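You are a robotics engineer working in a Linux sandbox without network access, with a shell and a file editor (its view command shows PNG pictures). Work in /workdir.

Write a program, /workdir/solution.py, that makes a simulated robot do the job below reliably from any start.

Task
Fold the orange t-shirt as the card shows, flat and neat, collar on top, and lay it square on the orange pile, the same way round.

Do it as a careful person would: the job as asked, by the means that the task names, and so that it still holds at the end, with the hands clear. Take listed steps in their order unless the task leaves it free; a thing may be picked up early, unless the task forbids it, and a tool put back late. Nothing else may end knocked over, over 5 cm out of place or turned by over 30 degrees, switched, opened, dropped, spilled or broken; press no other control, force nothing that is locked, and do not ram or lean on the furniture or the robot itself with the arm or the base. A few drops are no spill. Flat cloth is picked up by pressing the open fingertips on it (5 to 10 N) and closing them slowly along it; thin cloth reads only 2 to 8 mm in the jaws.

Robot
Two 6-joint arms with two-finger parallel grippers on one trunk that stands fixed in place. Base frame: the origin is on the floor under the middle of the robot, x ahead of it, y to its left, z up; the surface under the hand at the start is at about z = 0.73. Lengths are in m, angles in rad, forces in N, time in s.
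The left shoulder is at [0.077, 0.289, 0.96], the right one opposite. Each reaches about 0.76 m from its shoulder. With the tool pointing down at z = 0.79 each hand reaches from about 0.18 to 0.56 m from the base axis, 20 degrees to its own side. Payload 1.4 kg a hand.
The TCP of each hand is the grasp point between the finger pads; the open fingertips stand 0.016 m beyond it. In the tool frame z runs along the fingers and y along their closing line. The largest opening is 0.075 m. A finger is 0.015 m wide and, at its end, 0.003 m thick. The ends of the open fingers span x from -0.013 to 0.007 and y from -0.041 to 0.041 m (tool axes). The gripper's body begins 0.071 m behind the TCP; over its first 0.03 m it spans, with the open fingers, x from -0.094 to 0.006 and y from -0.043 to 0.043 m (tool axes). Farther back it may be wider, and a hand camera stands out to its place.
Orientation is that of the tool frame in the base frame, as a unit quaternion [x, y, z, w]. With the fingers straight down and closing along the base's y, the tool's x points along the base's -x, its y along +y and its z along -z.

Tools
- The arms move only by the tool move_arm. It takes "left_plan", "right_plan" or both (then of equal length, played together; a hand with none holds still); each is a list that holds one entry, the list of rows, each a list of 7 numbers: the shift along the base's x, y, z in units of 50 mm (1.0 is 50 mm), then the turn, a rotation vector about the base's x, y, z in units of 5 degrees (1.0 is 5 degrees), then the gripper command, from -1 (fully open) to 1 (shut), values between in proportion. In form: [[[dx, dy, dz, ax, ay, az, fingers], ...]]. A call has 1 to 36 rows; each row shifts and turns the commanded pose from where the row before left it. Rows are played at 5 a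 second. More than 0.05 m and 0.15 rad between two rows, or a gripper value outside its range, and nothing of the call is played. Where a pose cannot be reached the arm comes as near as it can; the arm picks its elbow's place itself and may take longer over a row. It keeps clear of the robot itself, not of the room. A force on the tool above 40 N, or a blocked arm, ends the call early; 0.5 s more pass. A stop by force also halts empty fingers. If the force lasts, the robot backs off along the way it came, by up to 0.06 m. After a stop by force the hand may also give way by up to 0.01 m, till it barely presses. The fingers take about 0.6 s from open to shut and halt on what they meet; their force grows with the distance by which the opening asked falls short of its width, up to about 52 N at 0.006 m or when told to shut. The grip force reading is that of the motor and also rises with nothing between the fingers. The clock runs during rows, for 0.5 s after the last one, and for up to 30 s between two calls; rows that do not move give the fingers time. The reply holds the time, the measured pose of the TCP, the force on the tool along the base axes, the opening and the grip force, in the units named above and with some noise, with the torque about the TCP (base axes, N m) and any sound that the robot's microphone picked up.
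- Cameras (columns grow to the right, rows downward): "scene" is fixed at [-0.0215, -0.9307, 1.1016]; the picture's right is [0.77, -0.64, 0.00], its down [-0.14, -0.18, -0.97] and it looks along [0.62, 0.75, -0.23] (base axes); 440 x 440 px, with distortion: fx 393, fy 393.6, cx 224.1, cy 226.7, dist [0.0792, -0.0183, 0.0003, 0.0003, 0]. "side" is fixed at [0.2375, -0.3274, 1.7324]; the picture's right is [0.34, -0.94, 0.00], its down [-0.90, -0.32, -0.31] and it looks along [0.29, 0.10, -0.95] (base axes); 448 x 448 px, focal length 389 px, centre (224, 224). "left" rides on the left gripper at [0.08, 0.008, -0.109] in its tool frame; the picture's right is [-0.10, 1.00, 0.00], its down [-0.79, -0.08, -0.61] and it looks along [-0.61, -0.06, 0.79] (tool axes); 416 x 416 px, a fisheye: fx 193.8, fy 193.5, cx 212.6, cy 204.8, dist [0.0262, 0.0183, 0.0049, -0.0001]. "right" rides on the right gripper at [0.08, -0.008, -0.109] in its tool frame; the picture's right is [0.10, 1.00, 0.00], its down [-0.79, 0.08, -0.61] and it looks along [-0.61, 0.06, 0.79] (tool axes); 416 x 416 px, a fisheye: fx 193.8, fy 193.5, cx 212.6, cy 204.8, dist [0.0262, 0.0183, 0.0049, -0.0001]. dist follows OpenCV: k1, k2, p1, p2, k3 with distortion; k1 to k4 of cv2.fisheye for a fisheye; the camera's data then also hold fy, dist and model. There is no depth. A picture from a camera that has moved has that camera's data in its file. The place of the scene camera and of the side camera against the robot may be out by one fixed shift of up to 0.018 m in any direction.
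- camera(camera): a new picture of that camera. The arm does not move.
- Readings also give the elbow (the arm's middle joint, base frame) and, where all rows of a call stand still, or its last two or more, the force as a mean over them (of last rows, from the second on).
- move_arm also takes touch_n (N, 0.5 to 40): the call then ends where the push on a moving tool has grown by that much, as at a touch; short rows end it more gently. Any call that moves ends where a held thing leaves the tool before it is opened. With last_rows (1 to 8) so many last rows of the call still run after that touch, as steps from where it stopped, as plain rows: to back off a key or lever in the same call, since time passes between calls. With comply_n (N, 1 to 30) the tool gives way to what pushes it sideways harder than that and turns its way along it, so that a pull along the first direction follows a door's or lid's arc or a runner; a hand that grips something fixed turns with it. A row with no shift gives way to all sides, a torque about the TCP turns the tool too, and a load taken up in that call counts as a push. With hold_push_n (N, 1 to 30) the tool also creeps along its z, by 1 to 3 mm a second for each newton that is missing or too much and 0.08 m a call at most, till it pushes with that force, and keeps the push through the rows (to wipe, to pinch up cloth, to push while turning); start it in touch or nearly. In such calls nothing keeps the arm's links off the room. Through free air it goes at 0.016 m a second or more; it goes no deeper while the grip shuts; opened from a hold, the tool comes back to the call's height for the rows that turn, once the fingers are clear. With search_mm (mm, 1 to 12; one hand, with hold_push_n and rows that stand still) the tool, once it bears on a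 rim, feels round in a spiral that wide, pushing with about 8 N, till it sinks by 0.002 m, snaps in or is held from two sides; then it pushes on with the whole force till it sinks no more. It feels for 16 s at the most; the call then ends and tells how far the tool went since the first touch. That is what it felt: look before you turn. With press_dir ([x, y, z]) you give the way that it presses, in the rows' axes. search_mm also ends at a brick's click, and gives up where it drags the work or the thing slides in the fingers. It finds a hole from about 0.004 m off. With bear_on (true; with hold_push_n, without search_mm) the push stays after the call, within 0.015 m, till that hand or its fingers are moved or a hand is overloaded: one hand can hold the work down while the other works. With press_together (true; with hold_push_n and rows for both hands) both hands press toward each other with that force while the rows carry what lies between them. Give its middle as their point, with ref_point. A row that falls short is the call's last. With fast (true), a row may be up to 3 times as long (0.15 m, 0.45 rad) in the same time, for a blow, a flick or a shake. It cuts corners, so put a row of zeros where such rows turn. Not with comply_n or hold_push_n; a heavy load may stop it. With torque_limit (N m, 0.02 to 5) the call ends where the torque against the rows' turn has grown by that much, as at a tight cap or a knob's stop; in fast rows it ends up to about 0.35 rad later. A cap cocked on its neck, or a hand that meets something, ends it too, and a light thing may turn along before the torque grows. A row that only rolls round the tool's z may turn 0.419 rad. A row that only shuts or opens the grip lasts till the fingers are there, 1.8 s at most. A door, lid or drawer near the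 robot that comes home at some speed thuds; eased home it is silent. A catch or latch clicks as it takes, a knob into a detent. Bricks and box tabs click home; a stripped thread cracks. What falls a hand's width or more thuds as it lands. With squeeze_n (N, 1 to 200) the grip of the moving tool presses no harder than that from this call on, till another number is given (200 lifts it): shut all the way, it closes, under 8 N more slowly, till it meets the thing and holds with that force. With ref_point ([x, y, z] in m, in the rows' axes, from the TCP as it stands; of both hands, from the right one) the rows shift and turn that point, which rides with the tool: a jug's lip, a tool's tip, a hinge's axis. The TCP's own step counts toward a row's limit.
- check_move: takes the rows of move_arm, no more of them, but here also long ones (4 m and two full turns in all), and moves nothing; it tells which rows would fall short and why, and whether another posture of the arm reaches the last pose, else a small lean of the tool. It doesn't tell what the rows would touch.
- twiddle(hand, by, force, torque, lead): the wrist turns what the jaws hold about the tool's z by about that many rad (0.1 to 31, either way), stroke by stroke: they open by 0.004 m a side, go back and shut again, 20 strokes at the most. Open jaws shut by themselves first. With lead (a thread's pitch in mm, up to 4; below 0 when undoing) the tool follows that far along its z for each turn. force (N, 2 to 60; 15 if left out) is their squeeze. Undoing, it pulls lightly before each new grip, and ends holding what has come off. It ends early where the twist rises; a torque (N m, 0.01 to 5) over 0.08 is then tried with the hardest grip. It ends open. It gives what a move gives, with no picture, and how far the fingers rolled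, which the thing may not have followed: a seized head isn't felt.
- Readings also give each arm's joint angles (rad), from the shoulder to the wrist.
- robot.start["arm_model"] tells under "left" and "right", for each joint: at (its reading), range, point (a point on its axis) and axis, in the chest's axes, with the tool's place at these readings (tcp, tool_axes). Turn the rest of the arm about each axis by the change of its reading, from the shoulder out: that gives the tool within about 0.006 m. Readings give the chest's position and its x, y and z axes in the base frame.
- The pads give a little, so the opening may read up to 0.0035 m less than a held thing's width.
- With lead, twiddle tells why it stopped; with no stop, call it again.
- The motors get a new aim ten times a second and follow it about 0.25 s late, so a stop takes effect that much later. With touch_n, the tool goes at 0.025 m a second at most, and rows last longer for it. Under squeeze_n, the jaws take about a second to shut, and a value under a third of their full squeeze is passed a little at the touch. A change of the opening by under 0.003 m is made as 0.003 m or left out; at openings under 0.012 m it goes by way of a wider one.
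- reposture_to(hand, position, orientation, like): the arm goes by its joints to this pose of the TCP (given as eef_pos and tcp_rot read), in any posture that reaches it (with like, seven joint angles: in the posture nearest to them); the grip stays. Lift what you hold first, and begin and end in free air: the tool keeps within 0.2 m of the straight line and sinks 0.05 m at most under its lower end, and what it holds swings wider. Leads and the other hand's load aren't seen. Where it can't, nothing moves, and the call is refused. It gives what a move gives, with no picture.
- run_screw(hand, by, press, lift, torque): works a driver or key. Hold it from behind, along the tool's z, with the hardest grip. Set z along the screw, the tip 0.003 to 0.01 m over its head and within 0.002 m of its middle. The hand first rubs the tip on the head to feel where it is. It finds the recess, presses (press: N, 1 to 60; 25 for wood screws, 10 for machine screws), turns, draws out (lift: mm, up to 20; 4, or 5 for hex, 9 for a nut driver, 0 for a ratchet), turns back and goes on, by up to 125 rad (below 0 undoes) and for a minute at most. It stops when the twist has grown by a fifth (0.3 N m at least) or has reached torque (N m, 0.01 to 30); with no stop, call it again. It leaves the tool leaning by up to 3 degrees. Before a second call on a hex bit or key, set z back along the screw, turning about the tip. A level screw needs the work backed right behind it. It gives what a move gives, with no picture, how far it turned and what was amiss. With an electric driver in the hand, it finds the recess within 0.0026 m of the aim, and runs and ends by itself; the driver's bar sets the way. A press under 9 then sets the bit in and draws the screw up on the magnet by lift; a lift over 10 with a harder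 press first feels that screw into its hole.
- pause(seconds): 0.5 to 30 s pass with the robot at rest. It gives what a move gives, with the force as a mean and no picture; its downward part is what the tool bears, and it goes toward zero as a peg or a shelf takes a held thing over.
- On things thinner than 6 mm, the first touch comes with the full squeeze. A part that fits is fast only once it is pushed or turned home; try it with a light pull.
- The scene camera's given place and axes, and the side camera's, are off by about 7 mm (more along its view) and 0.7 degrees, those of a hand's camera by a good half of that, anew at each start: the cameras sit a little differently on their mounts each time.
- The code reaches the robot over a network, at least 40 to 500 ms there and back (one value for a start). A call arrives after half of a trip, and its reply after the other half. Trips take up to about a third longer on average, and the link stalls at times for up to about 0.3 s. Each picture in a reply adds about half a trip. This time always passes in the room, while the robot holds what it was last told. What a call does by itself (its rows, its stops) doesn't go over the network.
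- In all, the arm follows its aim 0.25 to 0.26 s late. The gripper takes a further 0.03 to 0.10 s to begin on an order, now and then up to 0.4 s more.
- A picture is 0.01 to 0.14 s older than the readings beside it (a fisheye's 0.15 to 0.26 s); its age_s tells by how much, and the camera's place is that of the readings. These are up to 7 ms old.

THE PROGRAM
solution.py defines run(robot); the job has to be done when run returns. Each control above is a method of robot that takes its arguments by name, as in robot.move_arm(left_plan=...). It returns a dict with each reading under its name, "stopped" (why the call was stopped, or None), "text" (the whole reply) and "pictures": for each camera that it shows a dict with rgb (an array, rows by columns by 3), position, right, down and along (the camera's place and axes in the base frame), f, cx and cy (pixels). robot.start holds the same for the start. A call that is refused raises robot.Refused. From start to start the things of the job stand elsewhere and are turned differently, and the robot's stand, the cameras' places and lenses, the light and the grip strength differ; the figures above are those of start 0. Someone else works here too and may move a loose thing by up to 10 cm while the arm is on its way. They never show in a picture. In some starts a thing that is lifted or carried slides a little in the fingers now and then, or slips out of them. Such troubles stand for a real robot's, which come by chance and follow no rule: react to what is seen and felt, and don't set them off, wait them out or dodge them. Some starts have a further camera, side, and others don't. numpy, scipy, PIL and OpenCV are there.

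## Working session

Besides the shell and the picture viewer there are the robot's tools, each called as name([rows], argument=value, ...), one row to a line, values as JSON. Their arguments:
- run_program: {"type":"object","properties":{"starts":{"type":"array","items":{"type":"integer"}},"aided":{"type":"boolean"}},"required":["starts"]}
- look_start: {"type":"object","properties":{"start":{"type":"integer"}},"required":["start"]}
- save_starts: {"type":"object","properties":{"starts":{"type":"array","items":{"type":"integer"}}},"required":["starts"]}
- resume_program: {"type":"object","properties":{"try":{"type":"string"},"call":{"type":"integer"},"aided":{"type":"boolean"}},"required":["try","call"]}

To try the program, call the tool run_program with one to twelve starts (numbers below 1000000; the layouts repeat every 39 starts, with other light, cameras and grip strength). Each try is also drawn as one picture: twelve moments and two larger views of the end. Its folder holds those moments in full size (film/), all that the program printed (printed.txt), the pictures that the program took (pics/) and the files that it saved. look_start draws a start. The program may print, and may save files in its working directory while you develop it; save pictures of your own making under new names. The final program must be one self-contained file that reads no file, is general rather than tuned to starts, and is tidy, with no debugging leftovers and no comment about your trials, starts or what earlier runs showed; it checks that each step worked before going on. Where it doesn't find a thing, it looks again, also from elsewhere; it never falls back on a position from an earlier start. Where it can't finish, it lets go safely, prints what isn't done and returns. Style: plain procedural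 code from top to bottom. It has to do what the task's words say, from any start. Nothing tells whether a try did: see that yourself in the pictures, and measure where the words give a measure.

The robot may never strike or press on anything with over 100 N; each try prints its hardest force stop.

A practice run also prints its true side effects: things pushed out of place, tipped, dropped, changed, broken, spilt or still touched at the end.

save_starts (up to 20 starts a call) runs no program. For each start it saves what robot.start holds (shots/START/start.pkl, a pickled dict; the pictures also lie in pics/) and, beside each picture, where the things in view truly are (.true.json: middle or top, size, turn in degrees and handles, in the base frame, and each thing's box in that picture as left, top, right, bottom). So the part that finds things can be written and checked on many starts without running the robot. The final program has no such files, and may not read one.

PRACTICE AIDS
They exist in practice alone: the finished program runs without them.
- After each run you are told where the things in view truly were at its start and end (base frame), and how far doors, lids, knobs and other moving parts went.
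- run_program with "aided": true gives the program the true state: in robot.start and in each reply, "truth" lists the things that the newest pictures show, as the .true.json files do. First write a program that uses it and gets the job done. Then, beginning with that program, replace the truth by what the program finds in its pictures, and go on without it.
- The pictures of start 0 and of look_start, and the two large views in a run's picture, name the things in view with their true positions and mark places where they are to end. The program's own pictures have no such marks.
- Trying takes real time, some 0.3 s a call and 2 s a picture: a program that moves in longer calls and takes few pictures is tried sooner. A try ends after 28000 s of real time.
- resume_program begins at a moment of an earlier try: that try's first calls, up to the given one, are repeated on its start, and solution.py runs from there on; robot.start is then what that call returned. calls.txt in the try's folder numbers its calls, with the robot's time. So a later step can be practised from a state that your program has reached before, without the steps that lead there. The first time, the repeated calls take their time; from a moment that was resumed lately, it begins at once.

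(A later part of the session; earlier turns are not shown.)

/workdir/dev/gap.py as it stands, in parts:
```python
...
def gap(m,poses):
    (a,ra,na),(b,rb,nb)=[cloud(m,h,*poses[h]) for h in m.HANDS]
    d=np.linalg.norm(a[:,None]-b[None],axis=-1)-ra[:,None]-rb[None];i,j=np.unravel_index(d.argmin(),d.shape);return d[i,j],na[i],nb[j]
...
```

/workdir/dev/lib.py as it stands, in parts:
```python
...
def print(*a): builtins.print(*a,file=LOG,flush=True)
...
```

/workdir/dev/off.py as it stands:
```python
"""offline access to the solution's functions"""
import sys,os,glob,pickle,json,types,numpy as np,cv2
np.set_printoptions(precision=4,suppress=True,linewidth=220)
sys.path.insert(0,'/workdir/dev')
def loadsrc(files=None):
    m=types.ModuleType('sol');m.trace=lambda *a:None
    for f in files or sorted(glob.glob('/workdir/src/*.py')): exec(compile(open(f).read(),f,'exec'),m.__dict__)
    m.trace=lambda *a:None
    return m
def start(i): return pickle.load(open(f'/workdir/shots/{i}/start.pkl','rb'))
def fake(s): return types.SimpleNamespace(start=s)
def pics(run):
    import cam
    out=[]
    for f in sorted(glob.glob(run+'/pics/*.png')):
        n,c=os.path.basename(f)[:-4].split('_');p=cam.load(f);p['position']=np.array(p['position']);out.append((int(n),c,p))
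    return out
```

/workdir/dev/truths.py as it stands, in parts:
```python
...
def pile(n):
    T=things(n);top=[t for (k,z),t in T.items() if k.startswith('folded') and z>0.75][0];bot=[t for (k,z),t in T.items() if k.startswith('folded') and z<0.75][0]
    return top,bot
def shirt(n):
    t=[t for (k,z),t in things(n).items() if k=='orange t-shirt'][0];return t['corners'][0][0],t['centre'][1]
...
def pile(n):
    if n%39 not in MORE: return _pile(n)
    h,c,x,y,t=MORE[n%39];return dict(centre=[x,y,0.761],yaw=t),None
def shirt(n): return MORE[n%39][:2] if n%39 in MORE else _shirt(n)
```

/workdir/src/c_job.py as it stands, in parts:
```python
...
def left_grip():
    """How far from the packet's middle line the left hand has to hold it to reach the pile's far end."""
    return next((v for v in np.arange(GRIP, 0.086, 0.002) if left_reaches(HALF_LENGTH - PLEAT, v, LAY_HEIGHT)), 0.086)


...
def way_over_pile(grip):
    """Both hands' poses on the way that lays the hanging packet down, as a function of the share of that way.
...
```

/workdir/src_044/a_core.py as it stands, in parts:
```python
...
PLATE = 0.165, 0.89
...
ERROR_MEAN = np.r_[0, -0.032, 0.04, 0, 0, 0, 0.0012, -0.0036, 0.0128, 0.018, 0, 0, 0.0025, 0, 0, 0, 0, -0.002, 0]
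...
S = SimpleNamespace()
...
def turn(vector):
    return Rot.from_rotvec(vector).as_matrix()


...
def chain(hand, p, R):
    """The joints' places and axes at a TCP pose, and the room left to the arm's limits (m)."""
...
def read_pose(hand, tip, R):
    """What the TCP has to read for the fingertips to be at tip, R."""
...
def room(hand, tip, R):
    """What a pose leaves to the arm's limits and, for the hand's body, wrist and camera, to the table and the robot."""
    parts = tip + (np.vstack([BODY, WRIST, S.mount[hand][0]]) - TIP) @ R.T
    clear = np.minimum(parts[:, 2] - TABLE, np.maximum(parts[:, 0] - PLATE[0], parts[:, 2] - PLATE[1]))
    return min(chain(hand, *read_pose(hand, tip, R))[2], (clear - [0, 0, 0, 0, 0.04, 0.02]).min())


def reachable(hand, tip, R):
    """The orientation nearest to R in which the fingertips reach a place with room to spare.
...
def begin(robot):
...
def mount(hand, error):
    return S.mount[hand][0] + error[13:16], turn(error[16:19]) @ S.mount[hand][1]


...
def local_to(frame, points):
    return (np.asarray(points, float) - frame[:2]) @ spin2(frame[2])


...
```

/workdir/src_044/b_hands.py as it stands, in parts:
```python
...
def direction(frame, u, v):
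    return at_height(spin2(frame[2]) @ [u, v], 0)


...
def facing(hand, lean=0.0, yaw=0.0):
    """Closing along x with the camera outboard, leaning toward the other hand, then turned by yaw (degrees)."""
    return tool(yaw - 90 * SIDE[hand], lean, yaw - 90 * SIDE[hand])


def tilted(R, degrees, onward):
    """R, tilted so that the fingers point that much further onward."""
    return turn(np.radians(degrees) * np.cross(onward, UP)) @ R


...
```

View /tmp/a.png

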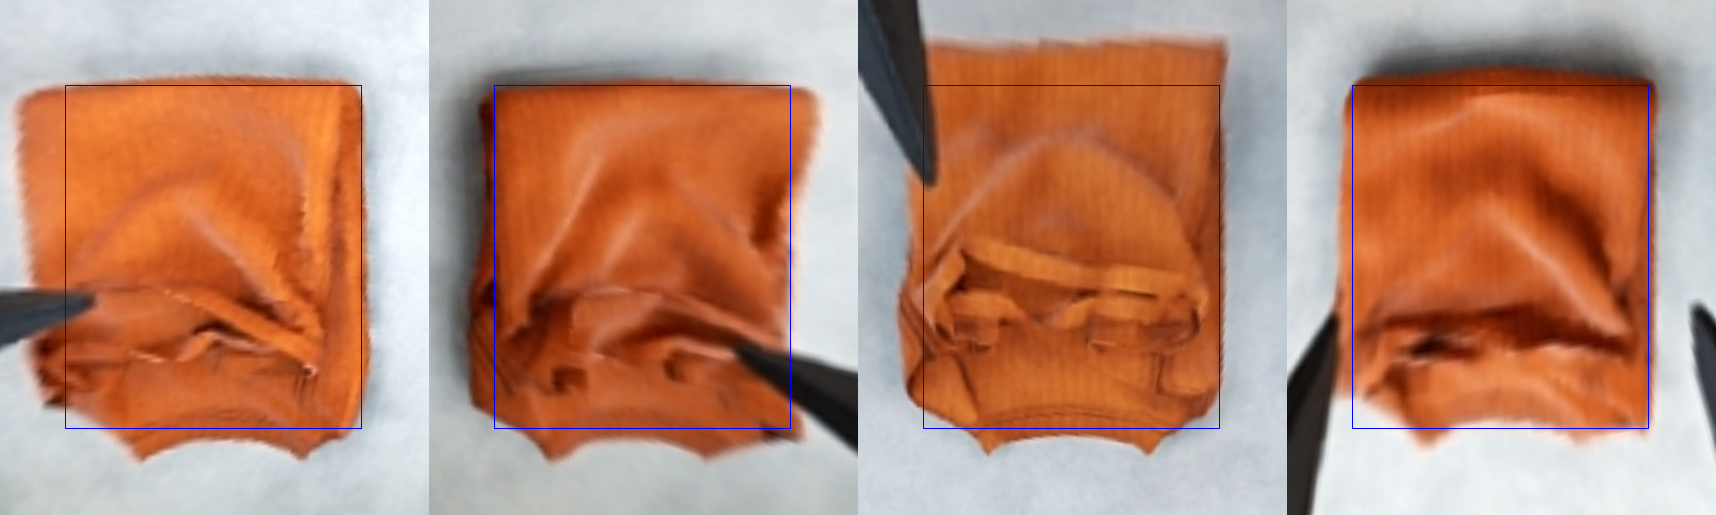

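```bash
cd /workdir; cat dev/mock.py dev/truths.py dev/layplan.py | cut -c1-260; ls runs/044_start36; tail -25 runs/044_start36/calls.txt
```

```text
"""dry run of solution.py on an ideal robot: prints the room to limits for each call"""
import sys;sys.path.insert(0,'/workdir/dev')
from off import *
import gap as GAP
from scipy.spatial.transform import Rotation as Rot
class Mock:
    class Refused(Exception): pass
    def __init__(s,m,n):
        s.m=m;s.start=start(n);s.r=dict(s.start);s.aim={h:(np.array(s.r[h+'_eef_pos']),Rot.from_quat(s.r[h+'_tcp_rot']).as_matrix()) for h in m.HANDS};s.n=0
    def move_arm(s,fast=False,**k):
        m=s.m;s.r=dict(s.r,stopped=None,text='');out=[]
        A=dict(s.aim);gm=(9,)
        for i in range(len(list(k.values())[0][0])):
            for h in m.HANDS:
                if h+'_plan' in k: r=k[h+'_plan'][0][i];A[h]=A[h][0]+np.array(r[:3])*.05,m.turn(np.radians(r[3:6])*5)@A[h][1]
            g=GAP.gap(m,A);g=(g[0]-(0.04 if 'fore' in g or 'upper' in g else 0),)+g[1:];gm=min(gm,g)
        if gm[0]<0.02: out.append('GAP %.3f %s %s t=%.0f'%(*gm,s.r['time']))
        for h in m.HANDS:
            if h+'_plan' not in k: continue
            rows=k[h+'_plan'][0];p,R=s.aim[h];rm=9;cz=9;pl=9
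            for r in rows:
                assert np.linalg.norm(r[:3])<=1+2*fast and np.linalg.norm(r[3:6])*5<=8.59*(1+2*fast)
                p=p+np.array(r[:3])*.05;R=m.turn(np.radians(r[3:6])*5)@R;rm=min(rm,m.chain(h,p,R)[2])
                c=p+R@[0.08,0,-0.109];cz=min(cz,c[2])
                if c[2]<0.91: pl=min(pl,c[0])
            s.aim[h]=p,R;s.r[h+'_eef_pos']=p;s.r[h+'_tcp_rot']=Rot.from_matrix(R).as_quat();s.r[h+'_finger_force']=50;s.r[h+'_grip_width']=max(0.0045,(1-rows[-1][6])/2*.075)
            if rm<0.003 or cz<0.765 or pl<0.185: out.append('%s to %s room %.3f camz %.3f camx %.3f'%(h,m.S.goal[h][0],rm,cz,pl))
        s.r['time']+=0.2*len(rows)+0.8;s.n+=1;assert len(rows)<=36
        if out: print('  call',s.n,getattr(m,'STAGE',[''])[0],*out)
        return s.r
    def camera(s,camera): return s.start
    def pause(s,seconds): s.r['time']+=seconds;return s.r
def dry(n):
    os.makedirs('/tmp/dry_start%d'%n,exist_ok=True);os.chdir('/tmp/dry_start%d'%n)
    m=types.ModuleType('sol');exec(compile(open('/workdir/solution.py').read(),'solution.py','exec'),m.__dict__)
    import truths;hx,cy=truths.shirt(n);fr=np.array([hx,cy,0]);m.survey=lambda:(fr,[]);m.DRY=True;tp=truths.pile(n)[0];pile=np.r_[tp['centre'][:2],np.radians(tp['yaw']+90)];P=[pile]
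    m.take=lambda *a:[];m.find_pile=lambda *a:P[0];m.agreement=lambda *a:1;m.overhang=lambda:0;m.fold_end=lambda *a:(0,0)
    old_slide=m.slide
    def slide(frame,middle,stops,spots,z,*a,**k):
        out=old_slide(frame,middle,stops,spots,z,*a,**k)
        if z==m.PILE_TOP:
            a0=m.placed(frame,middle);d=np.array(stops[0][:2])-a0;d*=1-0.006/np.linalg.norm(d);r=a0-frame[:2];c2=0.088**2
            w=(r[0]*d[1]-r[1]*d[0])/(c2+r@r);P[0]=np.r_[frame[:2]+d-w*np.array([-r[1],r[0]]),frame[2]+w];print('  pile ->',P[0],'shift %.3f turn %.1f'%(np.linalg.norm(P[0][:2]-pile[:2]),np.degrees(P[0][2]-pile[2])))
        return out
    m.slide=slide
    def find(outline,guess,z):
        m.look(m.placed(guess,(outline.min(0)+outline.max(0))/2));m.S.expected=outline,guess,z
        return guess,np.vstack([np.linspace(a,b,40) for a,b in zip(outline,np.roll(outline,-1,0))])
    m.find=find
    r=Mock(m,n%39 if n%39<20 else 0);print('start',n,fr,pile);m.run(r);print('  time %.0f calls %d'%(r.r['time'],r.n))
if __name__=='__main__':
    for n in sys.argv[1:]: dry(int(n))
import json,glob,numpy as np
def things(n):
    best={}
    for g in sorted(glob.glob(f'/workdir/shots/{n%39}/pics/*.true.json')):
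        for t in json.load(open(g))['things']:
            best.setdefault((t['name'],round(t['centre'][2],2)),t)
    return best
def pile(n):
    T=things(n);top=[t for (k,z),t in T.items() if k.startswith('folded') and z>0.75][0];bot=[t for (k,z),t in T.items() if k.startswith('folded') and z<0.75][0]
    return top,bot
def shirt(n):
    t=[t for (k,z),t in things(n).items() if k=='orange t-shirt'][0];return t['corners'][0][0],t['centre'][1]
if __name__=='__main__':
    for n in range(20):
        a,b=pile(n);print(n,shirt(n),a['centre'],a['yaw'],a['size'],'| lower',np.round(np.subtract(b['centre'],a['centre']),3)[:2],b['yaw']-a['yaw'])
MORE={20:(0.174,0,0.325,-0.406,-92),21:(0.224,-0.1,0.358,-0.487,-88),22:(0.224,0.1,0.384,-0.299,-81),23:(0.224,-0.1,0.367,-0.486,-98),24:(0.274,0.05,0.403,-0.334,-87),25:(0.174,0.05,0.316,-0.326,-88),26:(0.224,0.05,0.36,-0.355,-95),27:(0.174,0.05,0.332,-0.329,
_pile,_shirt=pile,shirt
def pile(n):
    if n%39 not in MORE: return _pile(n)
    h,c,x,y,t=MORE[n%39];return dict(centre=[x,y,0.761],yaw=t),None
def shirt(n): return MORE[n%39][:2] if n%39 in MORE else _shirt(n)
import sys;sys.path.insert(0,'/workdir/dev')
from letgo import *
import gap as G
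for a in sys.argv[1:]:
    run,n=a.split(':');d=f'/workdir/runs/{run}_start{n}'
    m=loadsrc();m.begin(fake(start(0)));S=m.S
    for k,v in pickle.load(open(d+'/state.pkl','rb')).items(): setattr(S,k,v)
    grip=m.SimpleNamespace(length=0.25,pleat=0.069,skew=0.004,aside=0.002+(m.left_grip()-m.GRIP)/2,half=(m.left_grip()+m.GRIP)/2-0.003)
    way=m.way_over_pile(grip);print(a,S.pile)
    for args in((0,.035,.03),(0,.032,.008),(0,.03),(0,),(.27,),(.66,),(.88,),(1,)):
        w=way(*args);P={h:(w[h][0],m.reachable(h,*w[h][:2])) for h in m.HANDS};rd={h:m.read_pose(h,*P[h]) for h in m.HANDS};g=G.gap(m,rd)
        t,Q=P['left'];print('  ',str(args).ljust(18),t,'room %.3f (asked %.3f)'%(m.room('left',t,Q),m.room('left',*w['left'][:2])),'lean %.0f bearing %.0f slope %.0f'%(np.degrees(np.arccos(-Q[2,2])),np.degrees(np.arctan2(Q[1,2],Q[0,2])),np.degrees(np.arcsin(Q[
calls.txt
film
film.png
pics
printed.txt
solution.py
152 277.4 s camera
153 277.9 s camera
154 279.6 s move_arm
155 280.9 s move_arm
156 282.6 s move_arm
157 300.3 s move_arm
158 302.3 s move_arm
159 310.9 s move_arm
160 311.8 s move_arm
161 312.9 s move_arm
162 314.2 s move_arm
163 315.2 s move_arm
164 316.1 s move_arm
165 317.1 s move_arm
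166 318.2 s move_arm
167 320.4 s move_arm
168 321.4 s move_arm
169 322.5 s move_arm
170 324.8 s move_arm
171 326.3 s move_arm
172 327.6 s move_arm
173 328.6 s move_arm
174 329.6 s move_arm
175 330.6 s move_arm
176 332.1 s move_arm
```

```bash
cd /workdir; grep MORE= dev/truths.py; cat dev/layplan.py | tail -2; cat dev/gap.py; cat runs/044_start36/printed.txt; ls runs/044_start36/film; sed -n 135,160p runs/044_start36/calls.txt
```

```text
MORE={20:(0.174,0,0.325,-0.406,-92),21:(0.224,-0.1,0.358,-0.487,-88),22:(0.224,0.1,0.384,-0.299,-81),23:(0.224,-0.1,0.367,-0.486,-98),24:(0.274,0.05,0.403,-0.334,-87),25:(0.174,0.05,0.316,-0.326,-88),26:(0.224,0.05,0.36,-0.355,-95),27:(0.174,0.05,0.332,-0.329,-92),28:(0.224,-0.05,0.393,-0.453,-89),29:(0.174,0,0.312,-0.366,-98),30:(0.174,-0.05,0.302,-0.434,-91),31:(0.174,0,0.33,-0.404,-103)}
        w=way(*args);P={h:(w[h][0],m.reachable(h,*w[h][:2])) for h in m.HANDS};rd={h:m.read_pose(h,*P[h]) for h in m.HANDS};g=G.gap(m,rd)
        t,Q=P['left'];print('  ',str(args).ljust(18),t,'room %.3f (asked %.3f)'%(m.room('left',t,Q),m.room('left',*w['left'][:2])),'lean %.0f bearing %.0f slope %.0f'%(np.degrees(np.arccos(-Q[2,2])),np.degrees(np.arctan2(Q[1,2],Q[0,2])),np.degrees(np.arcsin(Q[2,1]))),'gap %.3f %s %s'%g,'elbow',m.chain('right',*rd['right'])[0][2],'wrist',t+Q@(m.WRIST-m.TIP))
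import sys;sys.path.insert(0,'/workdir/dev')
from off import *
from scipy.spatial.transform import Rotation as Rot
def cloud(m,h,p,R):
    P=m.chain(h,p,R)[0];out=[]
    segs=[(P[1],P[2],0.04,'upper'),(P[2],P[3],0.04,'fore'),(P[3],P[4],0.04,'link'),(P[4],p+R@[-0.044,0,-0.09],0.04,'body'),(p+R@[-0.075,0,-0.085],p+R@[-0.015,0,-0.085],0.035,'rail'),(p+R@[-0.02,0,-0.06],p+R@[0,0,0.005],0.012,'finger'),(p+R@[0,0,-0.11],p+R@[0.08,0,-0.115],0.02,'cam')]
    pts=np.vstack([np.linspace(a,b,8) for a,b,_,_ in segs]);return pts,np.repeat([s[2] for s in segs],8),np.repeat([s[3] for s in segs],8)
def gap(m,poses):
    (a,ra,na),(b,rb,nb)=[cloud(m,h,*poses[h]) for h in m.HANDS]
    d=np.linalg.norm(a[:,None]-b[None],axis=-1)-ra[:,None]-rb[None];i,j=np.unravel_index(d.argmin(),d.shape);return d[i,j],na[i],nb[j]
if __name__=='__main__':
    m=loadsrc()
    for d in sorted(glob.glob('/workdir/runs/%s_start*'%sys.argv[1])):
        n=int(d.split('start')[1]);m.begin(fake(start(n%39)));R=pickle.load(open(d+'/rec.pkl','rb'));ok=[];bad=[]
        for aim,r in R:
            g=gap(m,{h:(np.array(r[h+'_eef_pos']),Rot.from_quat(r[h+'_tcp_rot']).as_matrix()) for h in m.HANDS})
            (bad if 'meet' in r['text'] else ok).append((round(g[0],3),g[1],g[2],round(r['time'])))
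        print(n,'ok',[' '.join(map(str,x)) for x in sorted(ok)[:3]],'| meet',[' '.join(map(str,x)) for x in bad[:4]])
Stopped, because a place was out of reach. Not done: turned over onto the pile, flat and square on the pile.
00_0s.png
01_21s.png
02_38s.png
03_70s.png
04_89s.png
05_109s.png
06_134s.png
07_157s.png
08_187s.png
09_235s.png
10_277s.png
11_332s.png
135 248.7 s camera
136 249.2 s camera
137 251.2 s move_arm
138 252.4 s move_arm
139 254.0 s move_arm
140 255.8 s move_arm
141 257.8 s move_arm
142 260.2 s move_arm
143 260.5 s camera
144 260.9 s camera
145 262.5 s move_arm
146 266.7 s move_arm
147 267.0 s camera
148 271.4 s move_arm
149 271.7 s camera
150 274.5 s move_arm
151 277.1 s move_arm
152 277.4 s camera
153 277.9 s camera
154 279.6 s move_arm
155 280.9 s move_arm
156 282.6 s move_arm
157 300.3 s move_arm
158 302.3 s move_arm
159 310.9 s move_arm
160 311.8 s move_arm
```

View /workdir/runs/044_start36/film.png

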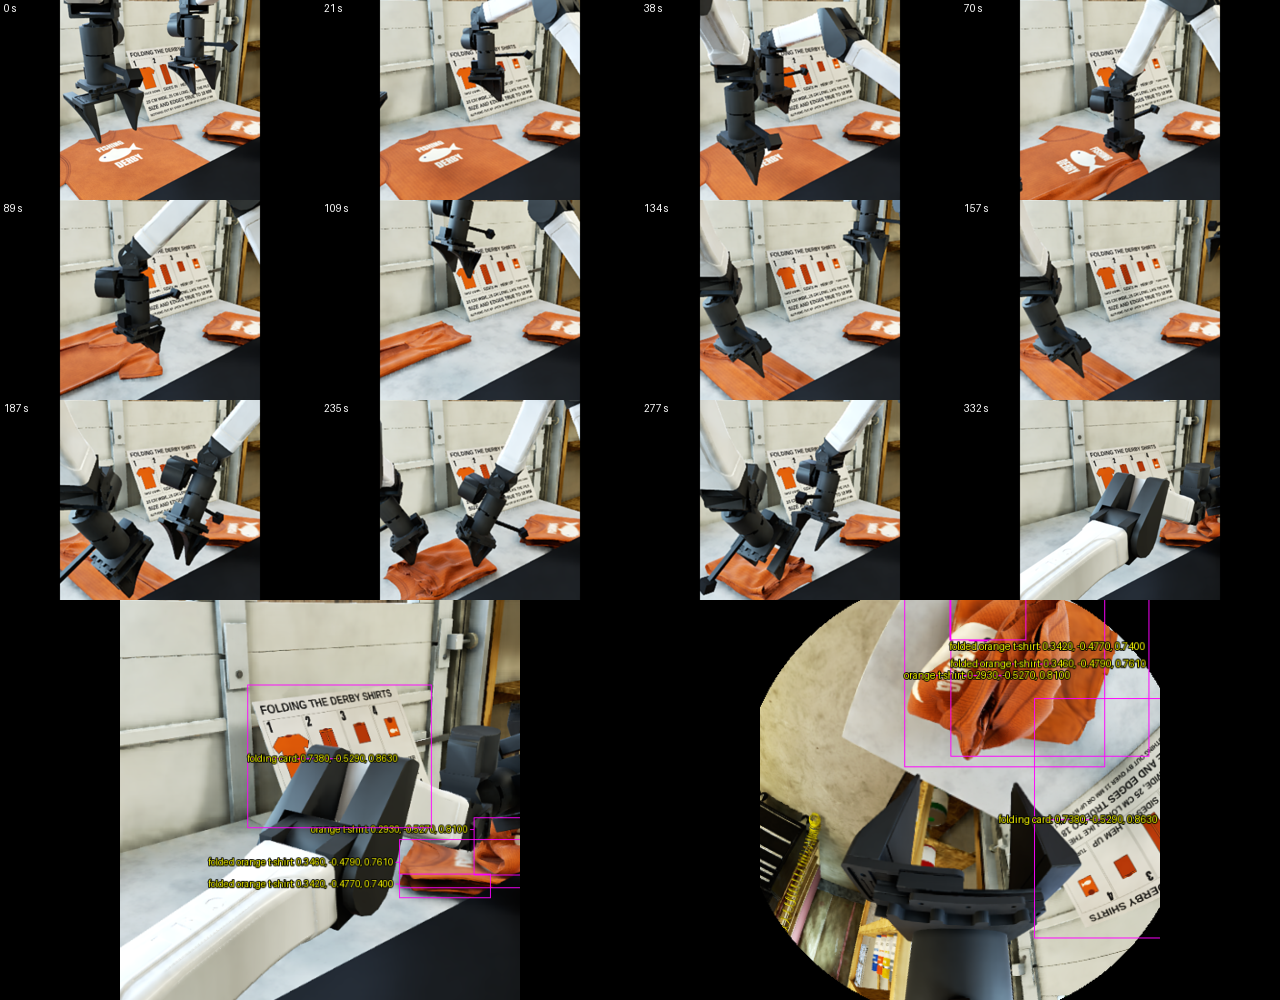

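save_starts(starts=[32,33,34,35,36,37,38])

```text
shots/32: start.pkl, pics/000_scene.true.json, pics/000_right.true.json, pics/000_left.true.json, pics/000_side.true.json
shots/33: start.pkl, pics/000_scene.true.json, pics/000_right.true.json, pics/000_left.true.json, pics/000_side.true.json
shots/34: start.pkl, pics/000_scene.true.json, pics/000_right.true.json, pics/000_left.true.json, pics/000_side.true.json
shots/35: start.pkl, pics/000_scene.true.json, pics/000_right.true.json, pics/000_left.true.json, pics/000_side.true.json
shots/36: start.pkl, pics/000_scene.true.json, pics/000_right.true.json, pics/000_left.true.json, pics/000_side.true.json
shots/37: start.pkl, pics/000_scene.true.json, pics/000_right.true.json, pics/000_left.true.json, pics/000_side.true.json
shots/38: start.pkl, pics/000_scene.true.json, pics/000_right.true.json, pics/000_left.true.json, pics/000_side.true.json
```

```bash
cd /workdir; cat dev/off.py | cut -c1-250; cat dev/harness.py | cut -c1-220
```

```text
"""offline access to the solution's functions"""
import sys,os,glob,pickle,json,types,numpy as np,cv2
np.set_printoptions(precision=4,suppress=True,linewidth=220)
sys.path.insert(0,'/workdir/dev')
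def loadsrc(files=None):
    m=types.ModuleType('sol');m.trace=lambda *a:None
    for f in files or sorted(glob.glob('/workdir/src/*.py')): exec(compile(open(f).read(),f,'exec'),m.__dict__)
    m.trace=lambda *a:None
    return m
def start(i): return pickle.load(open(f'/workdir/shots/{i}/start.pkl','rb'))
def fake(s): return types.SimpleNamespace(start=s)
def pics(run):
    import cam
    out=[]
    for f in sorted(glob.glob(run+'/pics/*.png')):
        n,c=os.path.basename(f)[:-4].split('_');p=cam.load(f);p['position']=np.array(p['position']);out.append((int(n),c,p))
    return out


# ---- dev harness
import os,re,time,pickle,builtins
np.set_printoptions(precision=4,suppress=True,linewidth=220)
LOG=open('log.txt','w');T0=time.time();DRY=False
_m=re.search(r'start(\d+)',os.getcwd());START=int(_m.group(1)) if _m else -1
def note(*a): builtins.print(*a,file=LOG,flush=True)
REC=[]
def trace(steps):
    if DRY: return
    REC.append((dict(S.aim),{k:v for k,v in S.now.items() if k not in('pictures','truth')}));pickle.dump(REC,open('rec.pkl','wb'))
    r=S.now;notes=[l[:200] for l in r['text'].split('\n') if 'reach' in l or 'sound' in l.lower() or 'short' in l]
    note('  t=%.1f w=%.0f'%(r['time'],time.time()-T0),*['%s %s err%s F%s w%.4f g%.0f'%(h[0],where(h)[0],np.round((where(h)[0]-S.goal[h][0])*1e3).astype(int),np.round(r[h+'_force']).astype(int),r[h+'_grip_width'],r[h+'_fi
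NPIC=[0]
def save(name,im):
    NPIC[0]+=1;cv2.imwrite('v%02d_%s.jpg'%(NPIC[0],name),im[:,:,::-1],[1,92])
def composite(views,z=FLAT_RIM,x=(0.1,0.8),y=(-0.6,0.5),res=0.0015,marks=()):
    xy=grid(x[0],x[1],y[0],y[1],res)[::-1,::-1];P=np.concatenate([xy,np.full(xy.shape[:2]+(1,),z)],-1)
    tot=np.zeros(xy.shape[:2]+(3,));W=np.zeros(xy.shape[:2])
    for v in views:
        d=P-eye(v)[0];w=(1.0001-sample(v,v.hidden.astype(np.float32),P))*(d[...,2]/(d**2).sum(-1))**8
        tot+=w[...,None]*sample(v,v.picture['rgb'],P);W+=w
    im=(tot/W[...,None]).astype(np.uint8).copy();o=im.copy()
    px=lambda p:(int(round((xy[0,0,1]-p[1])/res)),int(round((xy[0,0,0]-p[0])/res)))
    for g in np.arange(-1,1,0.1):
        cv2.line(o,px((g,1)),px((g,-1)),(0,255,255),1);cv2.line(o,px((0,g)),px((1,g)),(0,255,255),1)
    im=cv2.addWeighted(im,0.8,o,0.2,0)
    for g in np.arange(-1,1,0.1):
        cv2.putText(im,'%.1f'%g,(2,px((g,0))[1]),0,0.4,(0,0,255),1);cv2.putText(im,'%.1f'%g,(px((0,g))[0],12),0,0.4,(0,0,255),1)
    for m in marks:
        m=np.atleast_2d(m)
        if len(m)==1: cv2.circle(im,px(m[0]),3,(0,255,0),1)
        else: cv2.polylines(im,[np.array([px(p) for p in m])],True,(0,0,255),1)
    return im
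def snap(name,*cams):
    if DRY: return
    for c in cams[::-1]:
        try: r=S.robot.camera(camera=c)
        except Exception as e: continue
        save(name+'_'+c,r['pictures'][c]['rgb'])
    for t in r.get('truth',[]):
        if t['name']=='orange t-shirt': note('   truth',dict({k:v for k,v in t.items() if k not in('name','box')},snap=name))
        elif t['name'].startswith('folded') and t['centre'][2]>0.75: note('   pile',name,t['centre'],t['yaw'])
def keep_state():
    pickle.dump({k:getattr(S,k) for k in('error','mount','base','middle','pile')},open('state.pkl','wb'))
def top_views(name):
    V=[];pile=S.pile;c=at_height(pile[:2],0.79)
    for d in((-0.06,0.07),(0.07,0.07),(0.07,-0.07),(-0.06,-0.07),(0,0)):
        cam=at_height(placed(pile,d),1.04);a=c-cam;R0=tool(-30,0.7*np.degrees(np.arctan2(np.hypot(*a[:2]),-a[2])),np.degrees(np.arctan2(a[1],a[0])));R=R0
        for _ in range(2):
            tip=cam-R@(S.mount['right'][0]-TIP);R=reachable('right',tip,R0)
        move({'right':[raised('right',0.87),(tip,R,WIDEST)][len(V)>0:]},rest=3);V+=take('right')
    if not DRY:
        pickle.dump([(v.hand,v.picture) for v in V],open('set_%s.pkl'%name,'wb'));snap(name,'scene');keep_state()
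def resume(robot):
    S.robot,S.now,S.expected=robot,robot.start,None
    for k in('error','base','middle'): setattr(S,k,{h:np.array(v) for h,v in STATE[k].items()})
    for k in('mount','aim'): setattr(S,k,{h:tuple(np.array(x) for x in v) for h,v in STATE[k].items()})
    S.opening={h:WIDEST for h in HANDS};S.goal={h:(*where(h),WIDEST,0.0) for h in HANDS};S.pile=np.array(STATE['pile'])
def wrap(f):
    old=globals()[f.__name__.lstrip('_')];globals()[f.__name__.lstrip('_')]=lambda *a,**k:f(old,*a,**k)
STAGE=['start']
@wrap
def _play(old,steps,fast=False):
    try: old(steps,fast)
    finally: trace(steps)
@wrap
def _do(old,step,*a):
    STAGE[0]=step.__name__;note('STEP',step.__name__);keep_state();return old(step,*a)
NAMES=dict(turn_sideways='flat',turn_face_down='turned',fold_second_side='flipped',turn_collar_away='sides',fold_hem_up='strip',turn_round='packet',turn_over_onto_pile='round')
@wrap
def _spot(old,*a,**k):
    f,c=old(*a,**k);note('  spot',f,'cover %.2f'%c);return f,c
@wrap
def _look(old,c):
    S.seen=old(c);return S.seen
@wrap
def _find(old,outline,guess,z):
    f,rim=old(outline,guess,z);name=NAMES.get(STAGE[0],STAGE[0]);name=('packet' if guess[2]<-2.3 else 'half' if guess[2]<-0.8 else 'round') if len(outline)==4 else name;note('SEE',name,'guess',guess,'found',f)
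    c=placed(f,(outline.min(0)+outline.max(0))/2);r=0.33 if len(outline)>4 else 0.2
    save(name,composite(S.seen,z,x=(c[0]-r,c[0]+r),y=(c[1]-r,c[1]+r),res=r/250,marks=[placed(f,outline)]));snap(name,'scene')
    pickle.dump([(v.hand,v.picture) for v in S.seen],open('set_%s.pkl'%name,'wb'))
    return f,rim
@wrap
def _find_pile(old,*a):
    f=old(*a);note('PILE',f);return f
AGREE=[False]
@wrap
def _agreement(old,views,*a):
    x=old(views,*a);note('AGREE',STAGE[0],'%.3f'%x)
    if not DRY: pickle.dump(([(v.hand,v.picture) for v in views],a),open('hover_%s.pkl'%STAGE[0],'wb'))
    return x if AGREE[0] else 1.0
@wrap
def _pinch(old,*a,**k):
    try: old(*a,**k);note('PINCH',STAGE[0],['%.4f'%width(h) for h in HANDS])
    except Again as e: note('AGAIN',STAGE[0],e);raise
@wrap
def _check_hold(old,*a):
    note('HOLD',STAGE[0],['%.4f'%width(h) for h in HANDS])
    if STAGE[0]=='turn_over_onto_pile':
        snap('carry%d'%MID[0],'scene')
    old(*a)
@wrap
def _let_go(old,*a,**k):
    old(*a,**k)
@wrap
def _overhang(old):
    x=old();note('OVERHANG %.4f'%x);return x
MID=[0]
FORCE=[None]
@wrap
def _fold_end(old,*a):
    if DRY: MID[0]+=1;return (0.015,0.0) if MID[0]==1 else (0,0)
    global take
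    real=take;V=real('right');take=lambda *a:V
    try: x=old(*a)
    finally: take=real
    name='mid%d'%MID[0];MID[0]+=1;note('MID',name,'%.4f %.4f'%x);pickle.dump([(v.hand,v.picture) for v in V+real('left')],open('set_%s.pkl'%name,'wb'));keep_state();snap(name,'scene')
    return x
@wrap
def _begin(old,robot):
    old(robot)
    if DRY: return
    real=robot.move_arm
    class R:
        Refused=robot.Refused;start=robot.start;camera=staticmethod(robot.camera);pause=staticmethod(robot.pause)
        @staticmethod
        def move_arm(**k):
            r=real(**k)
            if r['stopped']: note('STOP',r['time'],r['stopped'][:200])
            return r
    S.robot=R
```

```bash
cd /workdir; cat > /tmp/t.py <<'E'
import sys;sys.path.insert(0,'/workdir/dev')
import truths
for n in range(39):
    try:
        a,b=truths.pile(n);print(n,truths.shirt(n),a['centre'][:2],a['yaw']+90, '' if b is None else (b['centre'][:2],b['yaw']+90))
    except Exception as e: print(n,'?',e)
E
python3 /tmp/t.py; python3 dev/mock.py 36 34 35
```

```text
0 (0.224, -0.05) [0.345, -0.417] 2.0 ([0.342, -0.413], -1.0)
1 (0.174, -0.05) [0.351, -0.454] 21.0 ([0.349, -0.448], 19.0)
2 (0.174, 0.05) [0.327, -0.324] 7.0 ([0.328, -0.317], 4.0)
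3 (0.224, 0.1) [0.372, -0.257] -5.0 ([0.369, -0.258], -8.0)
4 (0.174, 0.0) [0.333, -0.378] -15.0 ([0.331, -0.377], -17.0)
5 (0.174, 0.05) [0.33, -0.358] 9.0 ([0.33, -0.349], 7.0)
6 (0.174, 0.0) [0.336, -0.402] -9.0 ([0.334, -0.405], -12.0)
7 (0.174, 0.05) [0.369, -0.349] -1.0 ([0.366, -0.347], -3.0)
8 (0.224, 0.05) [0.394, -0.347] 15.0 ([0.393, -0.338], 12.0)
9 (0.174, 0.0) [0.391, -0.419] 13.0 ([0.391, -0.409], 10.0)
10 (0.224, -0.1) [0.381, -0.475] 8.0 ([0.381, -0.466], 5.0)
11 (0.224, 0.1) [0.449, -0.318] 12.0 ([0.448, -0.309], 9.0)
12 (0.174, 0.0) [0.317, -0.372] 1.0 ([0.314, -0.369], -1.0)
13 (0.174, 0.05) [0.383, -0.364] 14.0 ([0.382, -0.355], 12.0)
14 (0.174, 0.0) [0.33, -0.386] 15.0 ([0.329, -0.377], 13.0)
15 (0.174, 0.0) [0.317, -0.371] 5.0 ([0.317, -0.365], 2.0)
16 (0.224, -0.05) [0.37, -0.428] -1.0 ([0.367, -0.426], -3.0)
17 (0.174, -0.05) [0.316, -0.436] -1.0 ([0.313, -0.433], -3.0)
18 (0.174, -0.05) [0.317, -0.431] 2.0 ([0.315, -0.427], 0.0)
19 (0.174, 0.0) [0.347, -0.402] -1.0 ([0.345, -0.399], -3.0)
20 (0.174, 0) [0.325, -0.406] -2 
21 (0.224, -0.1) [0.358, -0.487] 2 
22 (0.224, 0.1) [0.384, -0.299] 9 
23 (0.224, -0.1) [0.367, -0.486] -8 
24 (0.274, 0.05) [0.403, -0.334] 3 
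25 (0.174, 0.05) [0.316, -0.326] 2 
26 (0.224, 0.05) [0.36, -0.355] -5 
27 (0.174, 0.05) [0.332, -0.329] -2 
28 (0.224, -0.05) [0.393, -0.453] 1 
29 (0.174, 0) [0.312, -0.366] -8 
30 (0.174, -0.05) [0.302, -0.434] -1 
31 (0.174, 0) [0.33, -0.404] -13 
32 (0.174, 0.0) [0.372, -0.396] -1.0 ([0.369, -0.394], -4.0)
33 (0.224, 0.1) [0.406, -0.296] -13.0 ([0.404, -0.297], -15.0)
34 (0.224, -0.1) [0.377, -0.469] 0.0 ([0.374, -0.466], -2.0)
35 (0.174, 0.0) [0.311, -0.364] 0.0 ([0.308, -0.361], -3.0)
36 (0.174, -0.1) [0.347, -0.508] 23.0 ([0.345, -0.503], 20.0)
37 (0.174, 0.0) [0.371, -0.408] 4.0 ([0.37, -0.403], 1.0)
38 (0.174, 0.0) [0.336, -0.406] 7.0 ([0.337, -0.398], 4.0)
start 36 [ 0.174 -0.1    0.   ] [ 0.347  -0.508   0.4014]
  call 32  right to [ 0.661  -0.0592  0.736 ] room 0.018 camz 0.765 camx 0.445
  pile -> [ 0.3463 -0.4908  0.4858] shift 0.017 turn 4.8
  pile -> [ 0.3451 -0.4737  0.5582] shift 0.034 turn 9.0
  call 67  left to [0.6539 0.067  0.74  ] room 0.033 camz 0.746 camx 0.644
  call 68  left to [0.3426 0.0012 0.74  ] room 0.021 camz 0.756 camx 0.280
  call 133  GAP -0.034 rail upper t=318
  call 134  GAP -0.032 rail upper t=326
  call 135  GAP -0.034 rail upper t=328
  call 136  GAP -0.026 rail upper t=330 left to [ 0.33   -0.3608  0.794 ] room 0.019 camz 0.761 camx 0.194
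  time 388 calls 146
start 34 [ 0.224 -0.1    0.   ] [ 0.377 -0.469  0.   ]
  call 32  right to [ 0.661  -0.0592  0.736 ] room 0.018 camz 0.765 camx 0.445
  pile -> [ 0.3753 -0.458   0.1165] shift 0.011 turn 6.7
  pile -> [ 0.3741 -0.4455  0.2276] shift 0.024 turn 13.0
  call 67  left to [0.6539 0.067  0.74  ] room 0.033 camz 0.746 camx 0.644
  call 68  left to [0.3426 0.0012 0.74  ] room 0.021 camz 0.756 camx 0.280
  call 133  GAP 0.011 rail upper t=318
  call 134  GAP 0.013 rail upper t=325
  call 135  GAP 0.009 rail upper t=327
  call 136  GAP 0.009 rail upper t=329
  call 137  left to [ 0.4877 -0.3081  0.8601] room 0.018 camz 0.763 camx 0.347
  time 387 calls 146
start 35 [0.174 0.    0.   ] [ 0.311 -0.364  0.   ]
  call 32  right to [ 0.661  -0.0489  0.736 ] room 0.017 camz 0.765 camx 0.440
  time 346 calls 128
```

```bash
cd /workdir; cat > dev/feas.py <<'E'
import sys;sys.path.insert(0,'/workdir/dev')
from off import *
import gap as G
m=loadsrc();m.begin(fake(start(0)));S=m.S
for h in m.HANDS: S.error[h]=m.ERROR_MEAN.copy()
def feas(pile,tilt=0,lyaw=0,show=False):
    S.pile=np.array([pile[0],pile[1],np.radians(pile[2])]);lg=m.left_grip()
    grip=m.SimpleNamespace(length=0.245,pleat=0.064,skew=0.004,aside=0.002+(lg-m.GRIP)/2,half=(lg+m.GRIP)/2-0.003)
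    way=m.way_over_pile(grip);out=[];on=m.direction(S.pile,1,0)
    for args in((0,.035,.03),(0,.03),(0,),(.13,),(.27,),(.45,),(.66,),(1,)):
        w=way(*args);k=np.interp(args[0],[0.27,0.66],[1,0]);w['right']=(w['right'][0],m.tilted(w['right'][1],tilt*k,on));w['left']=(w['left'][0],m.turn(np.radians(lyaw*k)*m.UP)@w['left'][1])
        P={h:(w[h][0],m.reachable(h,*w[h][:2])) for h in m.HANDS};rd={h:m.read_pose(h,*P[h]) for h in m.HANDS};g=G.gap(m,rd)
        out.append((g[0],min(m.room(h,*P[h]) for h in m.HANDS)))
    e=m.local_to(S.pile,way(1)['left'][0][:2]);f=m.local_to(S.pile,way(0)['left'][0][:2])
    print(pile,'tilt',tilt,'lyaw',lyaw,'grip %.3f first %.3f end'%(lg,f[0]),e,'gap',np.round(np.array(out)[:,0]*1e3).astype(int),'room',np.round(np.array(out)[:,1]*1e3).astype(int))
if __name__=='__main__':
    for p in((0.346,-0.479,32),(0.351,-0.454,21),(0.374,-0.4455,13),(0.35,-0.468,23),(0.35,-0.468,17),(0.35,-0.468,10),(0.365,-0.472,23)):
        for t in(0,15,30): feas(p,t)
E
python3 dev/feas.py
```

```text
(0.346, -0.479, 32) tilt 0 lyaw 0 grip 0.072 first -0.112 end [0.0655 0.071 ] gap [ 15 -23 -14  -7  30  67  71 109] room [18  6  7 14 18 19 21  9]
(0.346, -0.479, 32) tilt 15 lyaw 0 grip 0.072 first -0.112 end [0.0655 0.071 ] gap [ 22 -22 -13  -3  38  69  71 109] room [18  6  7 14 18 19 21  9]
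(0.346, -0.479, 32) tilt 30 lyaw 0 grip 0.072 first -0.112 end [0.0655 0.071 ] gap [ 28 -19 -11  -3  44  70  71 109] room [18  6  7 14 18 19 21  9]
(0.351, -0.454, 21) tilt 0 lyaw 0 grip 0.072 first -0.138 end [0.0655 0.071 ] gap [ 44  41  38  46  57  60  79 117] room [22 19 19 18 23 23 19 18]
(0.351, -0.454, 21) tilt 15 lyaw 0 grip 0.072 first -0.138 end [0.0655 0.071 ] gap [ 49  49  46  55  62  64  79 117] room [20 19 19 24 19 23 19 18]
(0.351, -0.454, 21) tilt 30 lyaw 0 grip 0.072 first -0.138 end [0.0655 0.071 ] gap [ 55  54  51  60  69  66  79 117] room [18 19 19 19 23 23 19 18]
(0.374, -0.4455, 13) tilt 0 lyaw 0 grip 0.072 first -0.155 end [0.0655 0.071 ] gap [ 58  56  51  63  65  94 120 122] room [19 24 18 20 20 22 23 11]
(0.374, -0.4455, 13) tilt 15 lyaw 0 grip 0.072 first -0.155 end [0.0655 0.071 ] gap [ 63  60  58  68  71  95 120 122] room [22 19 20 20 20 19 23 11]
(0.374, -0.4455, 13) tilt 30 lyaw 0 grip 0.072 first -0.155 end [0.0655 0.071 ] gap [ 69  67  64  74  78 101 120 122] room [22 21 23 20 20 22 23 11]
(0.35, -0.468, 23) tilt 0 lyaw 0 grip 0.072 first -0.130 end [0.0655 0.071 ] gap [ 45  11  12  25  37  52  78 124] room [19 20 20 19 19 21 19 13]
(0.35, -0.468, 23) tilt 15 lyaw 0 grip 0.072 first -0.130 end [0.0655 0.071 ] gap [ 53  16  17  31  44  56  78 124] room [23 20 19 19 21 20 19 13]
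(0.35, -0.468, 23) tilt 30 lyaw 0 grip 0.072 first -0.130 end [0.0655 0.071 ] gap [ 59  22  24  37  51  59  78 124] room [22 20 20 19 21 23 19 13]
(0.35, -0.468, 17) tilt 0 lyaw 0 grip 0.072 first -0.138 end [0.0655 0.071 ] gap [ 46  15  13  49  61  68  93 125] room [23 22 21 18 23 22 23  9]
(0.35, -0.468, 17) tilt 15 lyaw 0 grip 0.072 first -0.138 end [0.0655 0.071 ] gap [ 52  21  21  56  66  71  93 125] room [22 18 22 19 20 22 23  9]
(0.35, -0.468, 17) tilt 30 lyaw 0 grip 0.072 first -0.138 end [0.0655 0.071 ] gap [ 57  27  23  63  71  74  93 125] room [21 22 22 20 18 22 23  9]
(0.35, -0.468, 10) tilt 0 lyaw 0 grip 0.072 first -0.148 end [0.0655 0.075 ] gap [ 45  43  41  51  63  82  98 124] room [18 18 25 21 19 20 24  5]
(0.35, -0.468, 10) tilt 15 lyaw 0 grip 0.072 first -0.148 end [0.0655 0.075 ] gap [ 50  48  47  56  68  83  98 124] room [19 18 25 20 19 19 24  5]
(0.35, -0.468, 10) tilt 30 lyaw 0 grip 0.072 first -0.148 end [0.0655 0.075 ] gap [ 53  50  50  61  73  89  98 124] room [21 18 20 18 19 20 24  5]
(0.365, -0.472, 23) tilt 0 lyaw 0 grip 0.072 first -0.145 end [0.0655 0.071 ] gap [ 48 -30 -29  24  40  58  92 122] room [19 19 19 19 22 20 22  8]
(0.365, -0.472, 23) tilt 15 lyaw 0 grip 0.072 first -0.145 end [0.0655 0.071 ] gap [ 53 -29 -25  32  47  61  92 122] room [19 18 19 19 22 20 22  8]
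(0.365, -0.472, 23) tilt 30 lyaw 0 grip 0.072 first -0.145 end [0.0655 0.071 ] gap [ 59 -25 -23  38  51  63  92 122] room [19 19 19 19 22 20 22  8]
```

```bash
cd /workdir; cat > /tmp/f2.py <<'E'
import sys;sys.path.insert(0,'/workdir/dev')
from feas import *
def parts(hand,tip,R):
    P=tip+(np.vstack([m.BODY,m.WRIST,S.mount[hand][0]])-m.TIP)@R.T
    clear=np.minimum(P[:,2]-m.TABLE,np.maximum(P[:,0]-m.PLATE[0],P[:,2]-m.PLATE[1]))
    return m.chain(hand,*m.read_pose(hand,tip,R))[2],(clear-[0,0,0,0,.04,.02]).min()
for pile in((0.346,-0.479,32),(0.35,-0.468,23),(0.365,-0.472,23),(0.351,-0.454,21)):
    S.pile=np.array([pile[0],pile[1],np.radians(pile[2])]);lg=m.left_grip()
    grip=m.SimpleNamespace(length=0.245,pleat=0.064,skew=0.004,aside=0.002+(lg-m.GRIP)/2,half=(lg+m.GRIP)/2-0.003)
    way=m.way_over_pile(grip);w=way(0);t=w['left'][0];Q=m.reachable('left',*w['left'][:2])
    print(pile,t,'chosen lean %.0f bearing %.0f slope %.0f'%(np.degrees(np.arccos(-Q[2,2])),np.degrees(np.arctan2(Q[1,2],Q[0,2])),np.degrees(np.arcsin(Q[2,1]))),'elbow',m.chain('right',*m.read_pose('right',*w['right'][:2]))[0][2])
    for lean in(50,60,70,80,90):
        row=[]
        for yaw in(-40,-30,-20,-10,0,10):
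            R=m.facing('left',lean,yaw);rd={'left':m.read_pose('left',t,R),'right':m.read_pose('right',w['right'][0],m.reachable('right',*w['right'][:2]))}
            row.append('%4d/%4d/%4d'%(G.gap(m,rd)[0]*1e3,*np.array(parts('left',t,R))*1e3))
        print('  lean',lean,' | '.join(row))
E
python3 /tmp/f2.py
```

```text
(0.346, -0.479, 32) [ 0.2137 -0.4779  0.967 ] chosen lean 91 bearing -88 slope 72 elbow [ 0.2096 -0.5078  1.078 ]
  lean 50   15/-185/ 127 |   18/-162/ 107 |   21/-145/  84 |   20/-132/  78 |    4/-124/  78 |  -13/-121/  78
  lean 60   30/-155/ 119 |   35/-128/ 108 |   39/-108/  85 |   30/ -93/  60 |   13/ -84/  52 |   -6/ -81/  52
  lean 70   47/-125/ 105 |   53/ -97/ 105 |   43/ -75/  84 |   32/ -59/  60 |   19/ -49/  35 |    0/ -45/  27
  lean 80   65/ -98/  89 |   65/ -71/  89 |   52/ -48/  81 |   37/ -32/  59 |   23/ -21/  35 |    4/ -17/  11
  lean 90   83/ -81/  74 |   76/ -54/  73 |   60/ -32/  73 |   44/ -14/  57 |   28/  -3/  35 |   11/   0/  13
(0.35, -0.468, 23) [ 0.2027 -0.4534  0.967 ] chosen lean 89 bearing -99 slope 27 elbow [ 0.1716 -0.4807  1.1408]
  lean 50   27/-159/ 116 |   30/-137/  96 |   32/-120/  78 |   26/-107/  78 |   12/ -99/  78 |   -2/ -97/  78
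  lean 60   44/-129/ 117 |   47/-103/  97 |   39/ -82/  74 |   31/ -68/  52 |   17/ -59/  52 |    0/ -56/  52
  lean 70   63/ -99/ 105 |   56/ -71/  95 |   45/ -49/  73 |   33/ -33/  49 |   22/ -23/  27 |    4/ -20/  27
  lean 80   78/ -72/  89 |   66/ -44/  89 |   52/ -22/  70 |   39/  -6/  48 |   25/   3/  24 |    8/   7/   2
  lean 90   91/ -54/  73 |   78/ -27/  73 |   62/  -5/  66 |   45/  10/  46 |   28/  21/  24 |   11/  25/   2
(0.365, -0.472, 23) [ 0.2039 -0.4632  0.967 ] chosen lean 87 bearing -88 slope 60 elbow [ 0.1761 -0.4919  1.1271]
  lean 50   27/-169/ 117 |   30/-146/  97 |   32/-129/  78 |   24/-116/  78 |    9/-109/  78 |   -6/-106/  78
  lean 60   44/-138/ 118 |   45/-112/  98 |   38/ -92/  75 |   30/ -77/  52 |   15/ -68/  52 |   -2/ -65/  52
  lean 70   63/-108/ 105 |   55/ -80/  96 |   44/ -58/  74 |   33/ -43/  50 |   21/ -33/  27 |    2/ -29/  27
  lean 80   78/ -81/  89 |   65/ -54/  89 |   51/ -32/  71 |   37/ -15/  49 |   23/  -5/  25 |    6/  -1/   2
  lean 90   90/ -63/  73 |   76/ -37/  73 |   61/ -15/  68 |   45/   1/  47 |   27/  11/  25 |   10/  15/   3
(0.351, -0.454, 21) [ 0.1968 -0.4371  0.967 ] chosen lean 86 bearing -104 slope 7 elbow [ 0.1587 -0.4637  1.1609]
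  lean 50   34/-143/ 110 |   34/-121/  90 |   30/-103/  78 |   23/ -91/  78 |   11/ -83/  78 |   -2/ -81/  78
  lean 60   50/-113/ 111 |   43/ -86/  91 |   34/ -66/  68 |   26/ -51/  52 |   16/ -42/  52 |    1/ -39/  52
  lean 70   62/ -83/ 105 |   51/ -54/  89 |   40/ -32/  67 |   29/ -16/  43 |   18/  -7/  27 |    3/  -3/  27
  lean 80   75/ -55/  89 |   63/ -27/  85 |   50/  -5/  64 |   37/  10/  42 |   23/  19/  18 |    8/  23/   2
  lean 90   88/ -37/  73 |   74/ -10/  73 |   59/  10/  60 |   43/  27/  40 |   26/  38/  18 |    9/  41/  -3
```

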